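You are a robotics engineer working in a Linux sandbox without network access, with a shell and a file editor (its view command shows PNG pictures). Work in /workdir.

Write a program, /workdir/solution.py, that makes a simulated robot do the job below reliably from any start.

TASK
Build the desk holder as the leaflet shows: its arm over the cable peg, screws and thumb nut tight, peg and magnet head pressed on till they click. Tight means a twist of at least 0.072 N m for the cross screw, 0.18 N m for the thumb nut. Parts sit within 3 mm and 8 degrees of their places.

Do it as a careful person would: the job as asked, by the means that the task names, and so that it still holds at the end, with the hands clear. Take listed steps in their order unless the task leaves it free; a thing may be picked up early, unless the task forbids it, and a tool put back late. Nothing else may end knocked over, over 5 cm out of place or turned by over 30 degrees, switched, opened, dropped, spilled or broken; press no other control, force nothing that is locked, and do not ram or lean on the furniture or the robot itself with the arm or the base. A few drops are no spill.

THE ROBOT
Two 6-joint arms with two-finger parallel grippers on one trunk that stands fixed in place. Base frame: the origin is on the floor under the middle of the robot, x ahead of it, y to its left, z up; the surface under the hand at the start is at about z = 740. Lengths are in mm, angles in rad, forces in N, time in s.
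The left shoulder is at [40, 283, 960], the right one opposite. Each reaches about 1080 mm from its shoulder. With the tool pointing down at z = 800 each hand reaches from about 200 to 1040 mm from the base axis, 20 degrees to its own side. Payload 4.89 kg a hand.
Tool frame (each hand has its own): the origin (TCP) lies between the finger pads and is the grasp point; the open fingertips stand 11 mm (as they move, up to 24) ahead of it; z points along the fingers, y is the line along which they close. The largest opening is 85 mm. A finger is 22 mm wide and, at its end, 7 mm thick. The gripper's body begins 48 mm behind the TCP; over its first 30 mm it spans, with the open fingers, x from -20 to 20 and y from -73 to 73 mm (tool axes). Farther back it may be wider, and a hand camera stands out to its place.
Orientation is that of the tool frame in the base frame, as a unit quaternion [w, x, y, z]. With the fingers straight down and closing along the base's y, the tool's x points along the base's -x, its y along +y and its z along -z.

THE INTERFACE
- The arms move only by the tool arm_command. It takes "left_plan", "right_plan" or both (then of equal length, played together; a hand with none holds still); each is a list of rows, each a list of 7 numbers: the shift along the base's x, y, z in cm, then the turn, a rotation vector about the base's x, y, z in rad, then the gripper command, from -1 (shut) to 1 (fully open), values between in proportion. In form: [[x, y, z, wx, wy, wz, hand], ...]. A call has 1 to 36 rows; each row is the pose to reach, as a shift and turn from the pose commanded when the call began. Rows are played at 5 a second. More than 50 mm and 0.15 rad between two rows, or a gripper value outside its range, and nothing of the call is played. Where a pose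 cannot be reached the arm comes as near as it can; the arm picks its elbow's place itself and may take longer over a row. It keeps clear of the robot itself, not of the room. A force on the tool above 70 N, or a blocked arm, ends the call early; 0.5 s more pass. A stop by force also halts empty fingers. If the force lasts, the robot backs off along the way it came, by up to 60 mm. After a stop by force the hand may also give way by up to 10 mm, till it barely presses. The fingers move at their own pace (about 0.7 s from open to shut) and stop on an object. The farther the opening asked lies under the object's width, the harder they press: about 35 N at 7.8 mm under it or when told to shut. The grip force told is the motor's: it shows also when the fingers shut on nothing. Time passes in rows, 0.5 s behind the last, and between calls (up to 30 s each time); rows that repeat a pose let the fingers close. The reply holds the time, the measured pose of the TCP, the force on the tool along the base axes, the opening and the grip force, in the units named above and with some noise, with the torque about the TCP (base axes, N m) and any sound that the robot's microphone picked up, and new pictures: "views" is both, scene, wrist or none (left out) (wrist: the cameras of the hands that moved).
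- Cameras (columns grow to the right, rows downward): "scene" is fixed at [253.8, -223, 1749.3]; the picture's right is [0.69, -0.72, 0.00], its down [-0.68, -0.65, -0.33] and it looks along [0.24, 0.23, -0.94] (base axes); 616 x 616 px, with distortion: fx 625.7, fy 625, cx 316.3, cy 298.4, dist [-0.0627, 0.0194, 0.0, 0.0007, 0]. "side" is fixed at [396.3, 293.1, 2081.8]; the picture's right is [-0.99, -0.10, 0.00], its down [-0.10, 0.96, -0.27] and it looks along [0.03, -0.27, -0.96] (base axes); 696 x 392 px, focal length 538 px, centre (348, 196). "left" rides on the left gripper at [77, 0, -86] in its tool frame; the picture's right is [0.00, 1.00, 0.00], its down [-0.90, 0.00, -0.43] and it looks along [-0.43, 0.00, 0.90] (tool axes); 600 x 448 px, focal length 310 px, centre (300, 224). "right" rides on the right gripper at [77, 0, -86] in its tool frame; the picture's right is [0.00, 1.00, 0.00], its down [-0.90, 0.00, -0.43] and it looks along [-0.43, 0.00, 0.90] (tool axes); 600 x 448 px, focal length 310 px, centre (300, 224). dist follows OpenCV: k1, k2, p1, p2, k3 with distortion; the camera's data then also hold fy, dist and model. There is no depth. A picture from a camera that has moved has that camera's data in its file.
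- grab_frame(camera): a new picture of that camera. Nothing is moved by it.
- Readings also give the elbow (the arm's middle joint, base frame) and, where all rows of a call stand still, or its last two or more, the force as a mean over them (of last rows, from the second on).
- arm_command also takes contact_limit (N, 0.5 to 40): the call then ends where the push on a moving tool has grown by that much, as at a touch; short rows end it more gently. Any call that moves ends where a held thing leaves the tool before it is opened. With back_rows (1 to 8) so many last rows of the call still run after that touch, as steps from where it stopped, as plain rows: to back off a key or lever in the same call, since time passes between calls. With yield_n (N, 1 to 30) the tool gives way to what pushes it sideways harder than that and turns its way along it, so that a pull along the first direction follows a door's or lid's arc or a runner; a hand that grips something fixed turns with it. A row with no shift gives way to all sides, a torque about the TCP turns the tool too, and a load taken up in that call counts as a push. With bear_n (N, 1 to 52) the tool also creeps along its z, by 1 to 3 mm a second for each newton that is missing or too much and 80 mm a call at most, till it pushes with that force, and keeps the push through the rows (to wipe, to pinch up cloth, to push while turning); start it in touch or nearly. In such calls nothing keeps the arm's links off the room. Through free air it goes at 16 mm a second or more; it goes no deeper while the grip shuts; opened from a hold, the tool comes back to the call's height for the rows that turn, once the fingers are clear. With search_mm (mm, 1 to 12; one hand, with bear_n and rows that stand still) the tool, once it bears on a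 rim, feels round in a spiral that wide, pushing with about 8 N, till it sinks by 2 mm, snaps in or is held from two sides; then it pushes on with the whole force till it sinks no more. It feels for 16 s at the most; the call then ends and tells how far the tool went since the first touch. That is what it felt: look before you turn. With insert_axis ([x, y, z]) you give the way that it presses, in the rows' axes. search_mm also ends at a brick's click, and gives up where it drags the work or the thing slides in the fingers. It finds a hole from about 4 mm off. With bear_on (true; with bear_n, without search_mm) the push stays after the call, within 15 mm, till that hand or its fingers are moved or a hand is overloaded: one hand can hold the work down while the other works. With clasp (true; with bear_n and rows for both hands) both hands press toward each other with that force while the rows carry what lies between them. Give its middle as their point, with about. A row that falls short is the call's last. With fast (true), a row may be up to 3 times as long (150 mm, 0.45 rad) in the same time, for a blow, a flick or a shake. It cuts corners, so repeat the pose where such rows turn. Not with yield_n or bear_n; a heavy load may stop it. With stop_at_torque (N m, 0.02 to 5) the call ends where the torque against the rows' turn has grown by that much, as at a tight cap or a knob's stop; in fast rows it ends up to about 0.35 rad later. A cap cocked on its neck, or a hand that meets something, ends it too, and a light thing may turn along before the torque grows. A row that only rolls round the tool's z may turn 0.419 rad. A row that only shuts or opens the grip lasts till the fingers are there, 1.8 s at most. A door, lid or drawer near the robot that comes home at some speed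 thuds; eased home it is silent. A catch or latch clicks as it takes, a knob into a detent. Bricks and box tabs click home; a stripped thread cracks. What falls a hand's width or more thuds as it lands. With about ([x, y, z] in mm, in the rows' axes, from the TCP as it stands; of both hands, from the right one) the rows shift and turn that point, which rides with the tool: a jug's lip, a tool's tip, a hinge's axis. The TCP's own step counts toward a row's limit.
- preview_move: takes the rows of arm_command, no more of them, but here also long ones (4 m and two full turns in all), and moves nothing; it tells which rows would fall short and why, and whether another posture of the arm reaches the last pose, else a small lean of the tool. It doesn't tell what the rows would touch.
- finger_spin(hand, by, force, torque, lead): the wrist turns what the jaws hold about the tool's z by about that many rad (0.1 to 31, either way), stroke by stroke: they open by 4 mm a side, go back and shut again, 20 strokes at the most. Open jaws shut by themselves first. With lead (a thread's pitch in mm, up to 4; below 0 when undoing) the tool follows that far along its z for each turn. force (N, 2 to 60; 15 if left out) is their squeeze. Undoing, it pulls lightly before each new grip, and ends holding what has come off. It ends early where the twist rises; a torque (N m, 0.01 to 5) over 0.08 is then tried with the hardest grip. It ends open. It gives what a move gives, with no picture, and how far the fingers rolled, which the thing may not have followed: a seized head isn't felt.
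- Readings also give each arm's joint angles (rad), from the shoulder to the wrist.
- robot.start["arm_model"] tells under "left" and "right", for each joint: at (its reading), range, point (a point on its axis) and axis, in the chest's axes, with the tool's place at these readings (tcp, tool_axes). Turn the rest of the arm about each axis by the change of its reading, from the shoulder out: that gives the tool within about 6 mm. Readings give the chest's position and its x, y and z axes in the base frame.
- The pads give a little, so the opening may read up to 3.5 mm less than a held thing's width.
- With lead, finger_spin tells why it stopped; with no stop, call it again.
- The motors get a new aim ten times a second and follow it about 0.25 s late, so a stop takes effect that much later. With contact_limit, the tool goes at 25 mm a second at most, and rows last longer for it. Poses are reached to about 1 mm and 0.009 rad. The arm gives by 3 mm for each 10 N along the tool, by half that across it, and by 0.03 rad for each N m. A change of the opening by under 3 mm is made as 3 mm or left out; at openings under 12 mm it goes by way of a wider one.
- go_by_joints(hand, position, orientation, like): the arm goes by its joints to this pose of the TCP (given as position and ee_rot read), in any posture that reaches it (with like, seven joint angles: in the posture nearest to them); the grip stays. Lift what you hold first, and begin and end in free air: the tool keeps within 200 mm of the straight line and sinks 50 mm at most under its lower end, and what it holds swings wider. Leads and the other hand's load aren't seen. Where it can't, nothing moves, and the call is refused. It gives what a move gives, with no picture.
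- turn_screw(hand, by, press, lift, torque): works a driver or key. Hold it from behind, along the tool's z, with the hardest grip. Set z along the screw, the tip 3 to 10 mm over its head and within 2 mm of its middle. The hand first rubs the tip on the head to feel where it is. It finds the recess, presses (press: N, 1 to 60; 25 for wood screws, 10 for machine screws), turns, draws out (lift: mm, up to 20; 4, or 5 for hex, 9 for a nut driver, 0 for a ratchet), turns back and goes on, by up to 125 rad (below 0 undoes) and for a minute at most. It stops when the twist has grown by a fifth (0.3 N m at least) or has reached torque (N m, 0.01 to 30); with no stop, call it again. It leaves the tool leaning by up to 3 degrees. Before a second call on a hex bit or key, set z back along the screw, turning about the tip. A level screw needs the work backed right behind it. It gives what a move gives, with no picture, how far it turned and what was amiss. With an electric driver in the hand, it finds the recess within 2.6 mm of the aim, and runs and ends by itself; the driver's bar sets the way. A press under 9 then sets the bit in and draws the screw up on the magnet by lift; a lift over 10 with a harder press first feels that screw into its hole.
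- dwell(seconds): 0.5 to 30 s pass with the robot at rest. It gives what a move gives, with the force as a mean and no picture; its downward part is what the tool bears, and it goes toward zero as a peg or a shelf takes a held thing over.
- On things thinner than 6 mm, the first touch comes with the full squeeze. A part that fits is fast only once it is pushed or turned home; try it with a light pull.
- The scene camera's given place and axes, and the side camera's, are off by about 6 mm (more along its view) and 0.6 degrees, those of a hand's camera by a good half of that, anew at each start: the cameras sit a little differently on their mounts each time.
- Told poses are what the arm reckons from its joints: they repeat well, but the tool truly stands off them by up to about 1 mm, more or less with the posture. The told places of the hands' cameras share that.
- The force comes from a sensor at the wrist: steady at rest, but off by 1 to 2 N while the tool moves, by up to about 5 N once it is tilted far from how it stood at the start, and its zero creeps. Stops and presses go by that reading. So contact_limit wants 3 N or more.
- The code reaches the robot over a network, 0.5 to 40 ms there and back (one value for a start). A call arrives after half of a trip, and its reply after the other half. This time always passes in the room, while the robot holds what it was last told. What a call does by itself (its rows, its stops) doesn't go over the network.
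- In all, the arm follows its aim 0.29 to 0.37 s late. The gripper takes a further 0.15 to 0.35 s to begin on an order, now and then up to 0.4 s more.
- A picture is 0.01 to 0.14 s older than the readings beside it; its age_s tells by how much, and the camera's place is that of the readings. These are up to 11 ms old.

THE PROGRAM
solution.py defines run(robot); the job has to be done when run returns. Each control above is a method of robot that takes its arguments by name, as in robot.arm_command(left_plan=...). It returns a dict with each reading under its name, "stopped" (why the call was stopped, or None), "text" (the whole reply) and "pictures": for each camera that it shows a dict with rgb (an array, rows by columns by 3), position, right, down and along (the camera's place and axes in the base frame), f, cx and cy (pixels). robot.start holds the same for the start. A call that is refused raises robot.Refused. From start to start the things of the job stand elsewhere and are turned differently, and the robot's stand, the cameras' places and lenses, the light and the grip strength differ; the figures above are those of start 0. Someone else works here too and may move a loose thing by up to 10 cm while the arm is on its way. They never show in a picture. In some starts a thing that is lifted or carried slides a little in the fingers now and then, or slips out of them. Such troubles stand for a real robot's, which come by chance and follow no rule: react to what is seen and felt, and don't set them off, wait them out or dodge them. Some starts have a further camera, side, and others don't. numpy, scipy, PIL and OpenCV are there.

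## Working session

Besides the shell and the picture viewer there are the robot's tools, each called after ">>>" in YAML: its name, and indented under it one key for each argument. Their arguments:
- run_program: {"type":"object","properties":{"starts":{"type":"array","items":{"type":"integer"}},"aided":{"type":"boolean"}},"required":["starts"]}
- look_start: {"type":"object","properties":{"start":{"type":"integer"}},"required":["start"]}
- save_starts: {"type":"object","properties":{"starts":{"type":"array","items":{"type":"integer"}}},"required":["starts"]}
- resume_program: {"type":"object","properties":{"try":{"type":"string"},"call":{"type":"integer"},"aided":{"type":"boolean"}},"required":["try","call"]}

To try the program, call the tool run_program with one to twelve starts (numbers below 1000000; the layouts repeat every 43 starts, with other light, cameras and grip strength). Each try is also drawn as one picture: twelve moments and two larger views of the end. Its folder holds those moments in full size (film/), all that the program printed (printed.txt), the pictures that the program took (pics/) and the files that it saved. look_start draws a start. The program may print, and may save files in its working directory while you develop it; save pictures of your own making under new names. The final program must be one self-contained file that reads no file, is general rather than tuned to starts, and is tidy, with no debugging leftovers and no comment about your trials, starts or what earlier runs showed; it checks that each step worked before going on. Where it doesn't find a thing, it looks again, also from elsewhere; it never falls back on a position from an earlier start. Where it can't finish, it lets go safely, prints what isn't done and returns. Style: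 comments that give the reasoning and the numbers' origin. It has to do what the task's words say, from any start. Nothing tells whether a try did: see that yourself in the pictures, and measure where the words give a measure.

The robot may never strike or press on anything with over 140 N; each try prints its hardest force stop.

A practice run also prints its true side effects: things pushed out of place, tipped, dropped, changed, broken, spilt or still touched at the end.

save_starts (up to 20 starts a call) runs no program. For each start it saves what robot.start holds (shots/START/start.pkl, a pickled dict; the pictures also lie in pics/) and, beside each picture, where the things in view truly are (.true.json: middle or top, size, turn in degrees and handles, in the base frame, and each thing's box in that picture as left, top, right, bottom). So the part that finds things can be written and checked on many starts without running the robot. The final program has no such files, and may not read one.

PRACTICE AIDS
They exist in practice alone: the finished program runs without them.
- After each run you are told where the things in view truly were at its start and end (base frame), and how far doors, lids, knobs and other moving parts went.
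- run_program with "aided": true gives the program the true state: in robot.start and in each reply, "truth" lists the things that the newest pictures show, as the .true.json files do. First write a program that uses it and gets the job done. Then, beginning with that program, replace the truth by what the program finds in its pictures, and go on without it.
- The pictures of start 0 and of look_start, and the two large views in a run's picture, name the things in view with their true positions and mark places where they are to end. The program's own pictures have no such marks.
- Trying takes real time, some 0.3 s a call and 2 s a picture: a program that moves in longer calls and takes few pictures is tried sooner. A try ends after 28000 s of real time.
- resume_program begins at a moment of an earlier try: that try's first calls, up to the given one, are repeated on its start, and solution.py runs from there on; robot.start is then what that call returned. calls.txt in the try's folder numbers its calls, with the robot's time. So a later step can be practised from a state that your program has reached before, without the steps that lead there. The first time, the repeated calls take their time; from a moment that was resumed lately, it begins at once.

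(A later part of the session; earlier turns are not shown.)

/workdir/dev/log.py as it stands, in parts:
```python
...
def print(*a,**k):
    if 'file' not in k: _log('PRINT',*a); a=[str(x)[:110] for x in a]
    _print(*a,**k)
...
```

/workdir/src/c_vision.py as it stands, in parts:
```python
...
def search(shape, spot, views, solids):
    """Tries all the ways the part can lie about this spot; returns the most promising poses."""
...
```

```bash
cd /workdir && cat > dev/cyc.py <<'E'
import sys,glob,re
# compact story of the screw cycles
for r in sorted(glob.glob(sys.argv[1])):
    name=sys.argv[2] if len(sys.argv)>2 else 'screw'; on=False; out=[]; print('##',r)
    for l in open(r+'/log.txt'):
        if 'INJECT' in l:
            if out: print(' '.join(out))
            on=re.search(r'INJECT %s \['%name,l); out=[l.split()[0]+':'] if on else []; continue
        if not on: continue
        if m:=re.search(r'inspect \[%s\] -> (?:mid\((\S+) (\S+) (\S+) t(\S+) y\S+ s(\S+)|None) v(\d+) true(.*)'%name,l):
            T=[tuple(map(int,x)) for x in re.findall(r'\((-?\d+) (-?\d+) (-?\d+) t(\d+)\)',m[7])]
            if m[1]:
                p=list(map(float,m.group(1,2,3))); t=min(T,key=lambda t:sum((a-b)**2 for a,b in zip(t,p)),default=None)
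                e=t and sum((a-b)**2 for a,b in zip(t,p))**.5
                out.append('v%s(%.0f,%.0f,%.0f t%.0f s%s e%s%s)'%(m[6],*p,float(m[4]),m[5][1:],'%.1f'%e if t else '?',' T%d'%t[3] if t and abs(t[3]-min(float(m[4]),180-float(m[4])))>8 else ''))
            elif not out[-1].startswith('-'): out.append('-')
        elif m:=re.search(r'plan \[%s\] -> plan \w+ pick\[.*lean (\S+) (\S+) .*put\[.*lean (\S+) (\S+) .*open(\d+).*/(\S+) w(\S+) a(\S+) final=(\d)'%name,l):
            h=lambda a,b:(int(a)**2+int(b)**2)**.5
            out.append('[%.0f>%.0f w%s a%s%s]'%(h(m[1],m[2]),h(m[3],m[4]),m[7],m[8],' F'*int(m[9])))
        elif m:=re.search(r' pick \[.* w(\S+)$',l): out.append('w'+m[1])
        elif m:=re.search(r'lower \[\] -> (\S+)',l): out.append('L%.1f'%float(m[1]))
        elif m:=re.search(r'PRINT Starting over with .*?: (.*) shut (\S+)',l):
            out.append('MISS'+m[2] if 'missed' in m[1] else '<'+re.sub(r'stopped in row.*?: |;.*|the ','',m[1])[:28]+'>')
        elif 'CYCLE' in l: out.append('OK'); print(' '.join(out)); out=[]; on=False
        elif 'PRINT Stopped' in l: out.append('STOP')
    if out: print(' '.join(out))
E
python3 dev/cyc.py 'runs/030_*' | cut -c1-900
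```

```text
## runs/030_start13
268: v38(2,94,4 t75 s.40 e0.6) v41(2,95,4 t75 s.37 e0.9) [11>64 w9.2 a5.0] w8.8 L0.7 v45(-20,120,19 t0 s.53 e0.2) [25>25 w9.2 a-0.0 F] w8.8 OK
358: v48(-20,120,19 t0 s.53 e0.1) [25>25 w9.2 a-0.0 F] w8.8 OK
387: v51(-20,120,19 t0 s.58 e0.2) [25>25 w9.2 a-0.0 F] w8.8 OK
419: v56(30,78,4 t75 s.36 e1.8) v59(30,77,4 t75 s.38 e0.9) [0>0 w15.1 a-5.0] MISS4.4 - v74(94,109,4 t75 s.38 e0.3) v77(94,109,4 t75 s.42 e0.1) [30>45 w9.2 a-8.5] w8.8 L10.8 L1.3 v81(-20,120,19 t0 s.53 e1.2) [25>25 w9.2 a-0.0 F] w8.8 L0.3 v87(-20,170,19 t0 s.52 e0.1) [25>25 w9.2 a-0.0 F] w8.8 OK
645: v90(-20,170,19 t0 s.55 e0.1) [25>25 w9.2 a-0.0 F] w8.8 OK
675: v93(-20,170,19 t0 s.51 e90.3 T76) [26>25 w9.2 a-0.0 F] MISS0.0 v96(-20,170,19 t0 s.52 e90.3 T76) [26>25 w9.2 a-0.0 F] MISS0.0 v99(-20,170,19 t0 s.48 e90.3 T76) [26>25 w9.2 a-0.0 F] MISS0.0 v102(-20,170,19 t0 s.50 e90.3 T76) [26>25 w9.2 a-0.0 F] MISS0.0 v105(-20,170,19 t0 s.53 e90.2 T76) [26>25 w9.2 a-0.0 F] MISS0.0 v108(-20,170,19 t0 s.53 e90.3 T76) [26>25 w9.2 a-0.0 F] MISS0.0 v111(-20,170,19 t0 s.52 e90.4 T76) [26>25 w9.2 a-0.0 F] MISS0.0 v114(-20,170,19 t0 s.55 e90.4 T76) [26>25 w9.2 a-0.0 F] MISS0.0 v117(-20,170,19 t0 s.49 e90.4 T76) [26>25 w9.2 a-0.0 F] MISS0.0 v120(-20,170,19 t0 s.53 e90.4 T76) [26>25 w9.2 a-0.0 F] MISS0.0 STOP
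## runs/030_start32
389: v51(-12,108,4 t75 s.37 e5.1) v54(-18,106,4 t75 s.46 e0.6) [0>0 w9.1 a-5.0] w9.1 L-0.4 v58(20,110,4 t75 s.43 e0.5) v61(20,110,4 t75 s.42 e0.5) [10>64 w9.2 a5.0] w8.8 L0.5 v65(-20,120,19 t0 s.56 e0.7) [26>25 w9.2 a-0.0 F] w8.8 OK
536: v68(16,88,4 t75 s.47 e1.0) v71(16,89,4 t75 s.39 e0.3) [50>25 w9.2 a-8.5 F] w8.8 OK
579: - v76(52,94,4 t75 s.39 e0.7) v79(52,93,4 t75 s.40 e0.1) [10>64 w9.2 a5.0] w9.1 L0.6 v83(-20,120,19 t0 s.59 e0.7) [26>25 w9.2 a-0.0 F] w8.8 OK
673: - v90(-44,69,4 t75 s.46 e0.6) v93(-44,69,4 t75 s.41 e0.3) [57>18 w9.2 a-8.5 F] w8.8 L0.0 v99(-20,170,19 t0 s.61 e0.9) [25>25 w9.2 a-0.0 F] w8.8 OK
796: - v104(28,66,10 t65 s.34 e12.9 T0) - [10>55 w9.2 a5.0] w8.8 L0.8 - STOP
## runs/030_start33
396: - v54(48,48,18 t160 s.40 e2.0 T0) v57(49,48,16 t180 s.35 e1.7) [0>0 w8.7 a8.5] w9.3 L-0.0 v61(84,129,4 t75 s.38 e5.5 T0) - [50>25 w9.2 a-8.5 F] w9.0 OK
526: - v69(40,68,11 t75 s.39 e1.3) v72(39,68,11 t75 s.43 e1.2) [33>45 w9.2 a-8.5] <there is no room for hand> v74(39,68,11 t75 s.43 e1.2) v77(40,69,11 t75 s.43 e1.3) [33>45 w9.2 a-8.5] <there is no room for hand> v79(39,68,11 t75 s.40 e1.2) v82(40,69,11 t75 s.44 e1.3) [33>45 w9.2 a-8.5] <there is no room for hand> - v86(39,68,12 t66 s.45 e1.9 T75) v89(39,68,11 t75 s.39 e1.0) [24>55 w9.2 a8.5] <there is no room for hand> v91(40,68,11 t75 s.40 e1.3) v94(39,68,11 t75 s.41 e1.2) [33>45 w9.2 a-8.5] <there is no room for hand> v96(39,69,11 t75 s.43 e1.3) v99(39,68,11 t75 s.42 e1.2) [33>45 w9.2 a-8.5] <there is no room for hand> v101(39,68,11 t75 s.38 e1.2) v104(40,69,11 t75 s.41 e1.3) [33>45 w9.2 a-8.5] <there is no room for hand> v106(39,68,11 t75 s.38 e1.1) v109(40,68,11 t75 s.42 e1.2) [24>55 w9.2 a8.5] <there is no room for hand> v111(39,68,11 t75 s.46 e1.4) v114(39,68,11 t75 s.44 e0.9) [18
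## runs/030_start34
321: v40(2,101,4 t75 s.44 e1.3) v43(2,101,4 t75 s.41 e1.4) [50>25 w9.2 a-8.5 F] <there is no room for hand> v45(2,100,4 t75 s.35 e1.6) v48(2,101,4 t75 s.41 e1.3) [30>45 w9.2 a-8.5] w8.8 L1.0 v52(-20,120,19 t0 s.58 e1.3) [25>25 w9.2 a-0.0 F] w8.8 OK
425: - v69(27,84,4 t75 s.35 e9.6 T113) - [9>64 w9.2 a8.5] w9.5 <held thing left tool> - v81(35,120,7 t180 s.59 e0.7 T180) v84(35,120,7 t180 s.47 e1.6 T180) [0>0 w8.7 a0.0] w3.5 L-0.1 v88(60,129,7 t180 s.62 e1.6 T180) v91(60,129,7 t180 s.53 e1.6 T180) <there is no room to grip scr> v93(72,135,4 t75 s.42 e2.1) v96(73,134,4 t75 s.37 e1.7) [50>25 w9.2 a-8.5 F] w8.8 OK
710: v99(63,135,4 t75 s.44 e1.4) v102(63,134,4 t75 s.38 e1.6) [20>55 w9.2 a8.5] w8.8 L0.6 v106(-20,120,19 t0 s.51 e1.3) [25>25 w9.2 a-0.0 F] w8.8 OK
799: v113(-20,170,19 t0 s.56 e1.4) [25>25 w9.2 a0.0 F] w8.8 OK
842: v116(-10,149,8 t4 s.59 e0.6) v119(-9,149,7 t2 s.65 e0.8) [23>25 w9.2 a-0.0 F] w8.8 OK
888: v122(65,-30,15 t16 s.43 e1.8 T0) v125(65,-29,16 t5 s.46 e0.9) [21>25 w9.2 a-5.0 F] w8.8 OK
934: - v130(20,-14,13 t75 s.41 e1.3) v133(24,-19,13 t75 s.34 e5.6) [0>0 w15.2 a-8.5] MISS0.0 v136(31,-18,13 t75 s.43 e1.2) v139(30,-18,13 t75 s.51 e1.3) <there is no room for hand> v141(30,-18,13 t75 s.53 e1.4) v144(30,-18,13 t75 s.51 e1.4) <there is no room for hand> v146(30,-18,13 t75 s.54 e1.4) v149(30,-18,13 t75 s.50 e1.4) <there is no room for hand> v151(30,-18,13 t75 s.51 e1.2) v154(30,-18,13 t75 s.50 e1.4) <there is no room for hand> - STOP
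## runs/030_start37
294: v38(65,29,15 t10 s.45 e0.3 T0) v41(65,30,15 t7 s.41 e0.7) [21>25 w9.2 a-5.0 F] <screw is no longer where it > v44(65,29,16 t2 s.41 e0.7) v47(65,29,16 t7 s.41 e0.9) [20>25 w9.2 a-5.0 F] w8.8 OK
369: v50(65,30,15 t15 s.42 e1.0 T0) v53(64,29,16 t15 s.43 e0.9 T0) [13>25 w9.2 a-0.0 F] w9.2 OK
414: - v58(101,30,11 t75 s.39 e1.1) v61(101,30,11 t75 s.42 e0.5) [0>0 w8.9 a-8.5] w3.6 L0.1 v65(120,131,4 t75 s.43 e0.6) v68(120,130,4 t75 s.51 e0.5) [20>55 w9.2 a8.5] w8.8 L0.2 v72(-20,120,19 t0 s.55 e0.3) [25>25 w9.2 a-0.0 F] w8.8 OK
571: v77(4,97,4 t75 s.45 e1.0) v80(4,98,4 t75 s.46 e0.3) [21>55 w9.2 a8.5] w8.8 L0.3 v84(-20,120,19 t0 s.54 e0.2) [25>25 w9.2 a-0.0 F] w8.8 L0.1 v90(-20,170,19 t0 s.55 e0.2) [25>25 w9.2 a0.0 F] w8.8 OK
722: v93(-4,126,7 t7 s.56 e0.8) v96(-4,125,7 t0 s.58 e0.4) [24>25 w9.2 a0.0 F] w8.8 OK
763: v99(-2,133,4 t75 s.43 e1.2) v102(-3,132,4 t75 s.42 e1.0) [0>0 w9.9 a0.0] w9.6 L0.3 v106(-60,130,4 t75 s.38 e1.1) v109(-60,131,4 t75 s.44 e1.1) [10>65 w9.2 a5.0] w8.8 L0.4 v113(-20,170,19 t0 s.54 e0.9) [25>25 w9.2 a0.0 F] w8.8 OK
909: - v122(29,110,4 t75 s.39 e0.4) v125(29,110,4 t75 s.43 e0.3) [57>18 w9.2 a-8.5 F] w8.8 OK
987: v128(15,109,7 t180 s.60 e0.6 T180) v131(15,108,7 t180 s.48 e0.5 T180) [0>0 w8.7 a0.0] w4.0 L0.1 v135(20,110,7 t180 s.57 e0.1 T180) v138(20,110,7 t180 s.47 e0.2 T180) <there is no room to grip scr> v140(26,120,2 t76 s.46 e1.8) v143(26,120,4 t75 s.37 e0.8) [50>25 w9.2 a-8.5 F] <there is no room for hand> v145(28,120,4 t75 s.36 e1.0) v148(26,120,4 t75 s.39 e0.7) [50>25 w9.2 a-8.5 F] <there is no room for hand> v150(26,121,4 t75 s.40 e0.9) v153(26,120,4 t75 s.37 e0.9) [50>25 w9.2 a-8.5 F] <there is no room for hand> v155(26,121,4 t75 s.36 e1.3) v158(26,120,4 t75 s.34 e0.9) [50>25 w9.2 a-8.5 F] w8.8 L-0.3 w55.6 OK
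## runs/030_start38
302: v40(4,111,4 t75 s.54 e1.0) v43(4,111,4 t75 s.45 e0.9) [10>65 w9.2 a8.5] <force on tool changed by as > v46(4,111,4 t75 s.49 e1.0) v49(4,111,4 t75 s.49 e1.0) [10>65 w9.2 a5.0] <force on tool changed by as > v52(3,111,4 t75 s.51 e1.1) v55(4,111,4 t75 s.46 e1.0) [10>65 w9.2 a5.0] <force on tool changed by as > v58(3,111,4 t75 s.50 e1.1) v61(4,111,4 t75 s.46 e0.9) [0>0 w9.2 a-0.0] <force on tool changed by as > v64(4,111,4 t75 s.46 e0.9) v67(4,111,4 t75 s.44 e0.9) [10>65 w9.2 a5.0] <force on tool changed by as > v70(3,111,4 t75 s.45 e1.3) v73(4,111,4 t75 s.46 e0.9) [0>0 w9.0 a-0.0] <force on tool changed by as > v76(4,111,4 t75 s.44 e0.9) v79(4,111,4 t75 s.46 e0.9) [0>0 w9.1 a0.0] <force on tool changed by as > v82(4,111,4 t75 s.52 e1.0) v85(4,111,4 t75 s.45 e0.9) [0>0 w9.1 a0.0] <force on tool changed by as > v88(4,111,4 t75 s.44 e0.9) v91(4,111,4 t75 s.45 e0.9) [10>65 w9.2 a5.0] <forc
```

```bash
cd /workdir; wc -l src/*.py; ls runs | tail -8; cat build.sh; cat src/a_geometry.py src/b_things.py
```

```text
   209 src/a_geometry.py
   148 src/b_things.py
   430 src/c_vision.py
   184 src/d_hand.py
   466 src/e_bench.py
   484 src/f_job.py
  1921 total
029_start30
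029_start31
030_start13
030_start32
030_start33
030_start34
030_start37
030_start38
#!/bin/sh
# ./build.sh  -> with logging ; ./build.sh final -> clean
cd /workdir
if [ "$1" = final ]; then cat src/*.py > solution.py; else cat src/*.py dev/log.py $1 > solution.py; fi
python3 -c "import runpy; runpy.run_path('solution.py')" ; rm -f log.txt; wc -l solution.py
"""Builds the desk holder with the two arms, guided by the hand cameras and by touch.

Lengths are in mm.  Unless said otherwise, poses (4 x 4 matrices) are in the pallet's frame: origin in the
middle of the mat, x away from the robot, y to its left, z up.  The sizes of the parts, the pallet and the
gripper are those of the task's text or were measured in hand-camera pictures.
"""
import copy
import heapq
import itertools
from dataclasses import dataclass, field, replace
from functools import lru_cache

import cv2
import numpy as np
from scipy.optimize import least_squares
from scipy.spatial.transform import Rotation

X, Y, Z = np.eye(3)
inv = np.linalg.inv
norm = np.linalg.norm


class GiveUp(Exception):
    """The job cannot be finished."""


class Retry(Exception):
    """This attempt at a step failed; the step starts over with a new look."""


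# ---------------------------------------------------------------- geometry

def shift(x, y=None, z=None):
    """The pose of a shift by a vector or by three numbers."""
    pose = np.eye(4)
    pose[:3, 3] = x if y is None else (x, y, z)
    return pose


def screw_motion(six):
    """The pose of a shift (first three numbers) and a rotation vector (last three)."""
    pose = shift(six[:3])
    pose[:3, :3] = cv2.Rodrigues(np.array(six[3:], float))[0]
    return pose


def turn(axis, degrees):
    return screw_motion(np.r_[0, 0, 0, np.radians(degrees) * np.asarray(axis)])


def turned_about(point, six):
    """Like screw_motion, with the rotation about the given point."""
    return shift(point) @ screw_motion(six) @ shift(-point)


def rotation_vector(pose):
    return Rotation.from_matrix(pose[:3, :3]).as_rotvec()


def apply(pose, points):
    return np.asarray(points, float) @ pose[:3, :3].T + pose[:3, 3]


def unit(vectors):
    return vectors / np.maximum(norm(vectors, axis=-1, keepdims=True), 1e-9)


def degrees_between(a, b):
    return np.degrees(np.arccos(np.clip(a @ b, -1, 1)))


def swing(a, b):
    """The shortest turn that takes the direction a to b."""
    return turn(unit(np.cross(a, b)), degrees_between(a, b))


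def raised(pose, height):
    return shift(0, 0, height) @ pose


def wrap(angle):
    return (angle + np.pi) % (2 * np.pi) - np.pi


def grid(xs, ys, zs):
    return np.stack(np.meshgrid(xs, ys, zs, indexing="ij"), -1).reshape(-1, 3).astype(float)


def circle(radius, z, x=0.0, y=0.0):
    """Edge samples of a level circle.  An edge sample is a point and the piece of edge that it stands for."""
    count = int(np.clip(3 * radius, 12, 48))
    angles = np.arange(count) * 2 * np.pi / count
    out = np.c_[np.cos(angles), np.sin(angles), np.zeros(count)]
    return np.c_[radius * out + (x, y, z), np.cross(Z, out) * 2 * np.pi * radius / count]


def line(a, b):
    count = int(np.clip(norm(b - a) / 2.5, 2, 14))
    step = (b - a) / count
    return np.c_[a + np.outer(np.arange(count) + 0.5, step), np.tile(step, (count, 1))]


def rectangle(half_x, half_y, z, x=0.0):
    corners = np.array([(x + half_x * a, half_y * b, z) for a, b in ((1, 1), (-1, 1), (-1, -1), (1, -1))])
    return np.vstack([line(corners[i - 1], corners[i]) for i in range(4)])


def moved_samples(pose, samples):
    return np.c_[apply(pose, samples[:, :3]), samples[:, 3:] @ pose[:3, :3].T]


class Solid:
    """A box, or a cylinder along its own z."""

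    def __init__(self, is_round, middle, half):
        self.is_round, self.pose, self.half = is_round, shift(middle), np.array(half, float)
        a, b, c = self.half
        if is_round:
            self.rims = np.vstack([circle(a, -c), circle(a, c)])
        else:
            posts = [line(corner - c * Z, corner + c * Z) for corner in grid((-a, a), (-b, b), [0])]
            self.rims = np.vstack([rectangle(a, b, -c), rectangle(a, b, c)] + posts)

    def at(self, pose):
        moved = copy.copy(self)
        moved.pose = pose @ self.pose
        return moved

    def local(self, points):
        return (points - self.pose[:3, 3]) @ self.pose[:3, :3]

    def entry(self, starts, ends, grow=0.0):
        """The share of the way from starts to ends at which each line enters the solid; inf if it misses."""
        start = self.local(np.atleast_2d(starts))
        way = self.local(ends) - start + 1e-9
        half = self.half + grow
        low, high = (-half - start) / way, (half - start) / way
        first, last = np.minimum(low, high).max(1), np.maximum(low, high).min(1)
        if self.is_round:
            a = (way[:, :2] ** 2).sum(1)
            b = (way[:, :2] * start[:, :2]).sum(1) / a
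            square = b * b - ((start[:, :2] ** 2).sum(1) - half[0] ** 2) / a
            root = np.sqrt(np.maximum(square, 0))
            first, last = np.maximum(first, -b - root), np.minimum(last, -b + root)
        return np.where((first < last) & (last > 0), first, np.inf)

    def edges(self, eye):
        """Edge samples, with a cylinder's two outlines as seen from the eye."""
        samples = [self.rims]
        radius, _, height = self.half
        x, y, _ = self.local(eye)
        if self.is_round and np.hypot(x, y) > radius:
            for side in (-1, 1):
                angle = np.arctan2(y, x) + side * np.arccos(radius / np.hypot(x, y))
                point = radius * np.array([np.cos(angle), np.sin(angle), 0])
                samples.append(line(point - height * Z, point + height * Z))
        return moved_samples(self.pose, np.vstack(samples))

    def skin(self, spacing):
        """Points all over the surface."""
        cube = grid(*[np.linspace(-1, 1, int(2 * h / spacing) + 2) for h in self.half])
        cube = cube[np.abs(cube).max(1) == 1]
        if self.is_round:
            cube[:, :2] = unit(cube[:, :2]) * np.abs(cube[:, :2]).max(1, keepdims=True)
        return apply(self.pose, cube * self.half)


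def box(xs, ys, zs):
    ends = np.array([xs, ys, zs], float)
    return Solid(False, ends.mean(1), np.abs(ends[:, 1] - ends[:, 0]) / 2)


def rod(radius, z0, z1, x=0.0, y=0.0, rims=True):
    """An upright cylinder; without rims it is a stretch of a smooth body."""
    solid = Solid(True, (x, y, (z0 + z1) / 2), (radius, radius, (z1 - z0) / 2))
    if not rims:
        solid.rims = solid.rims[:0]
    return solid


def distances(solids, points, far=30.0):
    """Each point's distance from the nearest solid, counted up to far; below zero inside one."""
    poses, halves, is_round = (np.array(column) for column in zip(*((s.pose, s.half, s.is_round) for s in solids)))

    def table(chosen, spots):
        local = poses[chosen, :3, :3].transpose(0, 2, 1) @ (spots.T - poses[chosen, :3, 3:])
        x, y, z = (np.abs(local) - halves[chosen, :, None]).transpose(1, 0, 2)
        radial = np.sqrt(local[:, 0] ** 2 + local[:, 1] ** 2) - halves[chosen, :1]
        x, y = np.where(is_round[chosen, None], radial, x), np.where(is_round[chosen, None], -np.inf, y)
        outside = np.sqrt(sum(np.maximum(beyond, 0) ** 2 for beyond in (x, y, z)))
        return outside + np.minimum(np.maximum(np.maximum(x, y), z), 0)

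    middle = points.mean(0, keepdims=True)
    near = table(slice(None), middle)[:, 0] < norm(points - middle, axis=1).max() + far
    return table(near, points).min(0, initial=far)


def hidden(solids, points, eye, grow=0.0):
    """Which points lie behind a solid as seen from the eye."""
    behind = np.zeros(len(points), bool)
    rays = unit(points - eye)
    for solid in solids:
        middle = solid.pose[:3, 3] - eye
        near = middle @ middle - (rays @ middle) ** 2 < ((solid.half + grow) ** 2).sum()
        if near.any():
            behind[near] |= solid.entry(eye, points[near], grow) < 1
    return behind


# ---------------------------------------------------------------- the parts, the bench and the gripper

class Shape:
    """A kind of part.  Its frame has the origin at its foot, on the axis along which it is put in, and z up."""

    def __init__(self, solids, marks=(), colour="light", symmetry=0, rests=(), leans=(), grips=(), showy=None,
                 balance=None, slop=0.0):
        self.solids = solids
        self.marks = np.vstack([np.zeros((0, 6)), *marks])    # edges on its faces, such as holes
        self.colour = colour
        self.symmetry = symmetry        # it looks the same after so many degrees about z; 0: after any turn
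        self.spins = [turn(Z, angle) for angle in range(0, 360, symmetry or 15)]
        self.rests = rests              # the ways it can lie on level ground, apart from a turn about the vertical
        self.leans = leans              # further ways in which it may lean on an edge
        self.grips = grips
        self.slop = slop                # how far its true outline may lie from that of the solids
        low, high = np.percentile(np.vstack([s.skin(50) for s in solids]), (0, 100), axis=0)
        self.middle, self.size = (low + high) / 2, high - low
        self.showy = self.middle if showy is None else showy    # where its colour shows most
        self.balance = self.middle if balance is None else balance
        self.skin = np.vstack([s.skin(np.clip(self.size.max() / 8, 3, 7)) for s in solids])

    def at(self, pose):
        return [solid.at(pose) for solid in self.solids]

    def grounded(self, pose):
        """The pose, shifted so that the part rests on the ground with its middle over the origin."""
        return shift(*-apply(pose, self.middle)[:2], -apply(pose, self.skin)[:, 2].min()) @ pose

    def edges(self, pose, eye):
        """The edge samples that the part itself doesn't hide."""
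        eye = apply(inv(pose), eye)
        samples = np.vstack([self.marks] + [solid.edges(eye) for solid in self.solids])
        samples = samples[~hidden(self.solids, samples[:, :3], eye, -0.15)]
        return apply(pose, samples[:, :3]), samples[:, 3:] @ pose[:3, :3].T


@dataclass
class Grip:
    """A place where a part can be gripped."""
    point: tuple        # between the pads, in the part's frame
    width: float
    past: float         # how far the fingertips reach past the point
    cost: float = 0.0   # 0 for the best place
    flat: bool = False  # the jaws must close along the part's y; otherwise along any diameter
    give: float = 3.5   # the opening may read this much less than the width


def tilts(*degrees):
    return [turn(Y, angle) for angle in degrees]


def rolls(*degrees):
    return [turn(X, angle) for angle in degrees]


ASLANT = tilts(18, 36, 54, 72, 108, 126, 144, 162)

PEG = Shape([rod(4, 0, 7), rod(10, 7, 11), rod(6.3, 11, 15), rod(10, 15, 22), rod(8, 22, 24, rims=False)],
            [circle(8, 24)], "orange", rests=tilts(0, 90, 180), leans=ASLANT,
            grips=[Grip((0, 0, 15), 20, 7), Grip((0, 0, 18), 20, 1.5, 6), Grip((0, 0, 13.5), 20, 1.2, 12)])
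COLUMN = Shape([box((-12, 12), (-38, 38), (0, 5)), rod(9, 5, 105), box((-5.5, 5.5), (-5.5, 5.5), (105, 114)),
                rod(3, 114, 126)],
               [circle(2.8, z, 0, y) for y in (-29, 29) for z in (0, 5)], symmetry=180,
               rests=tilts(0, 92) + rolls(106), leans=tilts(8, 84, 100) + rolls(8),
               showy=(0, 0, 10), balance=(0, 0, 45),
               grips=[Grip((0, 0, 92), 18, 16), Grip((0, 0, 70), 18, 8, 4), Grip((0, 0, 45), 18, 8, 8)])
SCREW = Shape([rod(2.2, 0, 9.7), rod(4.45, 9.7, 13.2), rod(3.8, 13.2, 14, rims=False)], [circle(3.8, 14), circle(2.8, 14)],
              rests=tilts(75, 180), grips=[Grip((0, 0, 12), 9.2, 3)])
# The driver's handle is a rounded square of 31 by 34; it is gripped on its flats.
DRIVER = Shape([rod(1.5, 0, 4)] + [rod(radius, z0, z1, rims=False) for radius, z0, z1 in
                                   ((3, 4, 104), (12.7, 104, 130), (14.3, 130, 143), (16, 143, 198), (11, 198, 204))],
               [circle(12.7, 108), circle(12.7, 127.5), circle(16, 187.5)], "orange", 180, tilts(85), tilts(78, 92),
               [Grip((0, 0, 172), 30.5, 20, 0, True), Grip((0, 0, 150), 30.5, 12, 5, True)],
               showy=(0, 0, 195), balance=(0, 0, 140), slop=1.5)
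COVER = Shape([box((-43.5, 43.5), (-17.5, 17.5), (0, 14))], [circle(9.5, 14), rectangle(41.5, 15.5, 0)], "blue", 180,
              rests=rolls(0, 90, 180), leans=rolls(18, 162) + tilts(10, 90, 170),
              grips=[Grip((x, 0, 9), 35, 2.5, abs(x) / 5, True) for x in (0, -14, 14, -24, 24, -33, 33)])
ARM = Shape([box((-12, 12), (-12, 12), (0, 10)), box((-63, -12), (-10, 10), (0, 10)), rod(5, 10, 26, -53)],
            [rectangle(6, 6, 0), rectangle(6, 6, 10)], symmetry=360,
            rests=tilts(0, 194) + rolls(90, -90), leans=tilts(-12, 12, 180) + rolls(-25, 25),
            grips=[Grip((0, 0, 5), 24, 4, 0, True), Grip((-30, 0, 5), 20, 4, 12, True)])
WASHER = Shape([rod(11, 0, 4)], [circle(3.3, 0), circle(3.3, 4)], rests=tilts(0), leans=tilts(18, 36, 54, 72, 90),
               grips=[Grip((0, 0, 2), 22, 2.2), Grip((0, 0, 2), 22, 1.2, 8), Grip((0, 0, 3), 22, 0.9, 20)])
NUT = Shape([rod(8, 0, 4), rod(13.7, 4, 14)], [circle(3, 0), circle(3, 14)], "dark",
            rests=tilts(0, 90, 180), leans=ASLANT,
            grips=[Grip((0, 0, 9), 27, 6), Grip((0, 0, 9), 27, 3, 6), Grip((0, 0, 10), 27, 1.5, 16)])
HEAD = Shape([rod(9, 0, 9), rod(27.7, 9.3, 16.5), rod(26.5, 16.5, 17.5, rims=False)],
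             [circle(5, 0), circle(4.3, 17.5), circle(15.8, 17.5)], "dark", rests=tilts(0, 90, 180), leans=ASLANT,
             grips=[Grip((0, 0, 13), 55.5, 7), Grip((0, 0, 13), 55.5, 3.5, 6)])

# The base, in its own frame, and the places of the parts on it.
BASE = Shape([box((-48, 48), (-50, 50), (8, 9))],
             [circle(4.35, 9, -28), circle(2.5, 9, 25, -29), circle(2.5, 9, 25, 29)], "dark", 360)
BASE_IN_NEST = shift(40, 0, 0)

TABLE_Z = -12.0
PALLET = box((-160, 160), (-310, 310), (TABLE_Z, 0))
FLOORS = [PALLET, box((-200, 600), (-390, 1500), (-60, TABLE_Z))]
NEST = [box((-28, 108), (-70, 70), (0, 7.2)), box((-8.5, 88.5), (-50.5, 50.5), (7, 9)),     # with the base in it
        box((50, 80), (-41, 41), (9, 12))]                                                  # and the pocket's rim
RESTS = [rod(12.5, 0, 7, -100, -60), rod(20.5, 0, 9, 70, -230),                  # two empty rings
         rod(7, 0, 8, -40, -130),                                                # the washer's rest
         *(box((x - 5, x + 5), (-136.6, -122.6), (0, 8)) for x in (40, 88.3)),   # the arm's
         rod(4.5, 0, 22, -20, 120), rod(4.5, 0, 22, -20, 170),                   # the screws' tubes
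         rod(16, 0, 70, 19.5, 255)]                                              # the driver's holder
FIXTURES = NEST + RESTS
ROOM = [box((60, 340), (365, 570), (TABLE_Z, 125)),                                 # rack of boxes
        box((265, 600), (-340, 1500), (730, 1100))]                                 # shelf

# The white labels on the mat: x and y of the middle and the width along y.
LABELS = np.array([(-124.8, -59.1, 55.5), (-66.2, -217.1, 55.5), (-63.3, -128.05, 39), (19.65, -128.25, 22.7),
                   (24.55, -226.85, 67), (-128.65, 158.15, 60.5), (-43.8, 143.45, 38.8), (41.05, 148.2, 38.8)])
LABEL_HEIGHT, LABEL_Z = 10.5, 0.3
PRINT = [box((x - 5.3, x + 5.3), (y - w / 2, y + w / 2), (-1, 0)) for x, y, w in LABELS]
PRINT += [box((130, 148.7), (140.5, 255.7), (-1, 0)), box((-2.5, 2.5), (-43, -17), (8, 9))]     # title; on the base
RIM = ([box((side * 158, side * 160), (-310, 310), (TABLE_Z, 0)) for side in (-1, 1)]      # the pallet's pale edge
       + [box((-160, 160), (side * 308, side * 310), (TABLE_Z, 0)) for side in (-1, 1)])

# The leaflet, from the middle of its lower edge: a card that leans back.
LEAFLET = box((0, 15), (-215, 215), (0, 300)).at(turn(Y, 27))

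CAMERA = np.array([77, 0, -86])     # in the tool frame


def finger_reach(opening):
    """How far the fingertips stand ahead of the TCP: they swing on links of 57 mm."""
    return np.sqrt(57.15 ** 2 - (opening / 2 - 5.2) ** 2) - 32.3


def gripper(opening):
    """The gripper in the tool frame: its solids, each with the gap that it should keep from other things."""
    half, tip = opening / 2, finger_reach(opening)
    pieces = [(box((-20, 20), (-60 - 0.3 * half, 60 + 0.3 * half), (-103, -48)), 3), (rod(39, -320, -103), 6),
              (box((30, 101), (-17, 17), (-128, -82)), 6), (box((-57, -30), (-20, 20), (-120, -82)), 6)]
    for side in (-1, 1):
        pieces.append((box((-11, 11), (side * half, side * (half + 7.5)), (tip - 38, tip)), 0.7))
        pieces.append((box((-19, 19), (side * (half - 2), side * (half + 32)), (-48, tip - 37)), 2))
    return pieces


@lru_cache
def gripper_skin(opening):
    """Points all over the gripper, and the gap that each should keep."""
    skins = [(solid.skin(3 + 1.6 * gap), gap) for solid, gap in gripper(opening)]
    return np.vstack([skin for skin, _ in skins]), np.concatenate([np.full(len(skin), gap) for skin, gap in skins])
```

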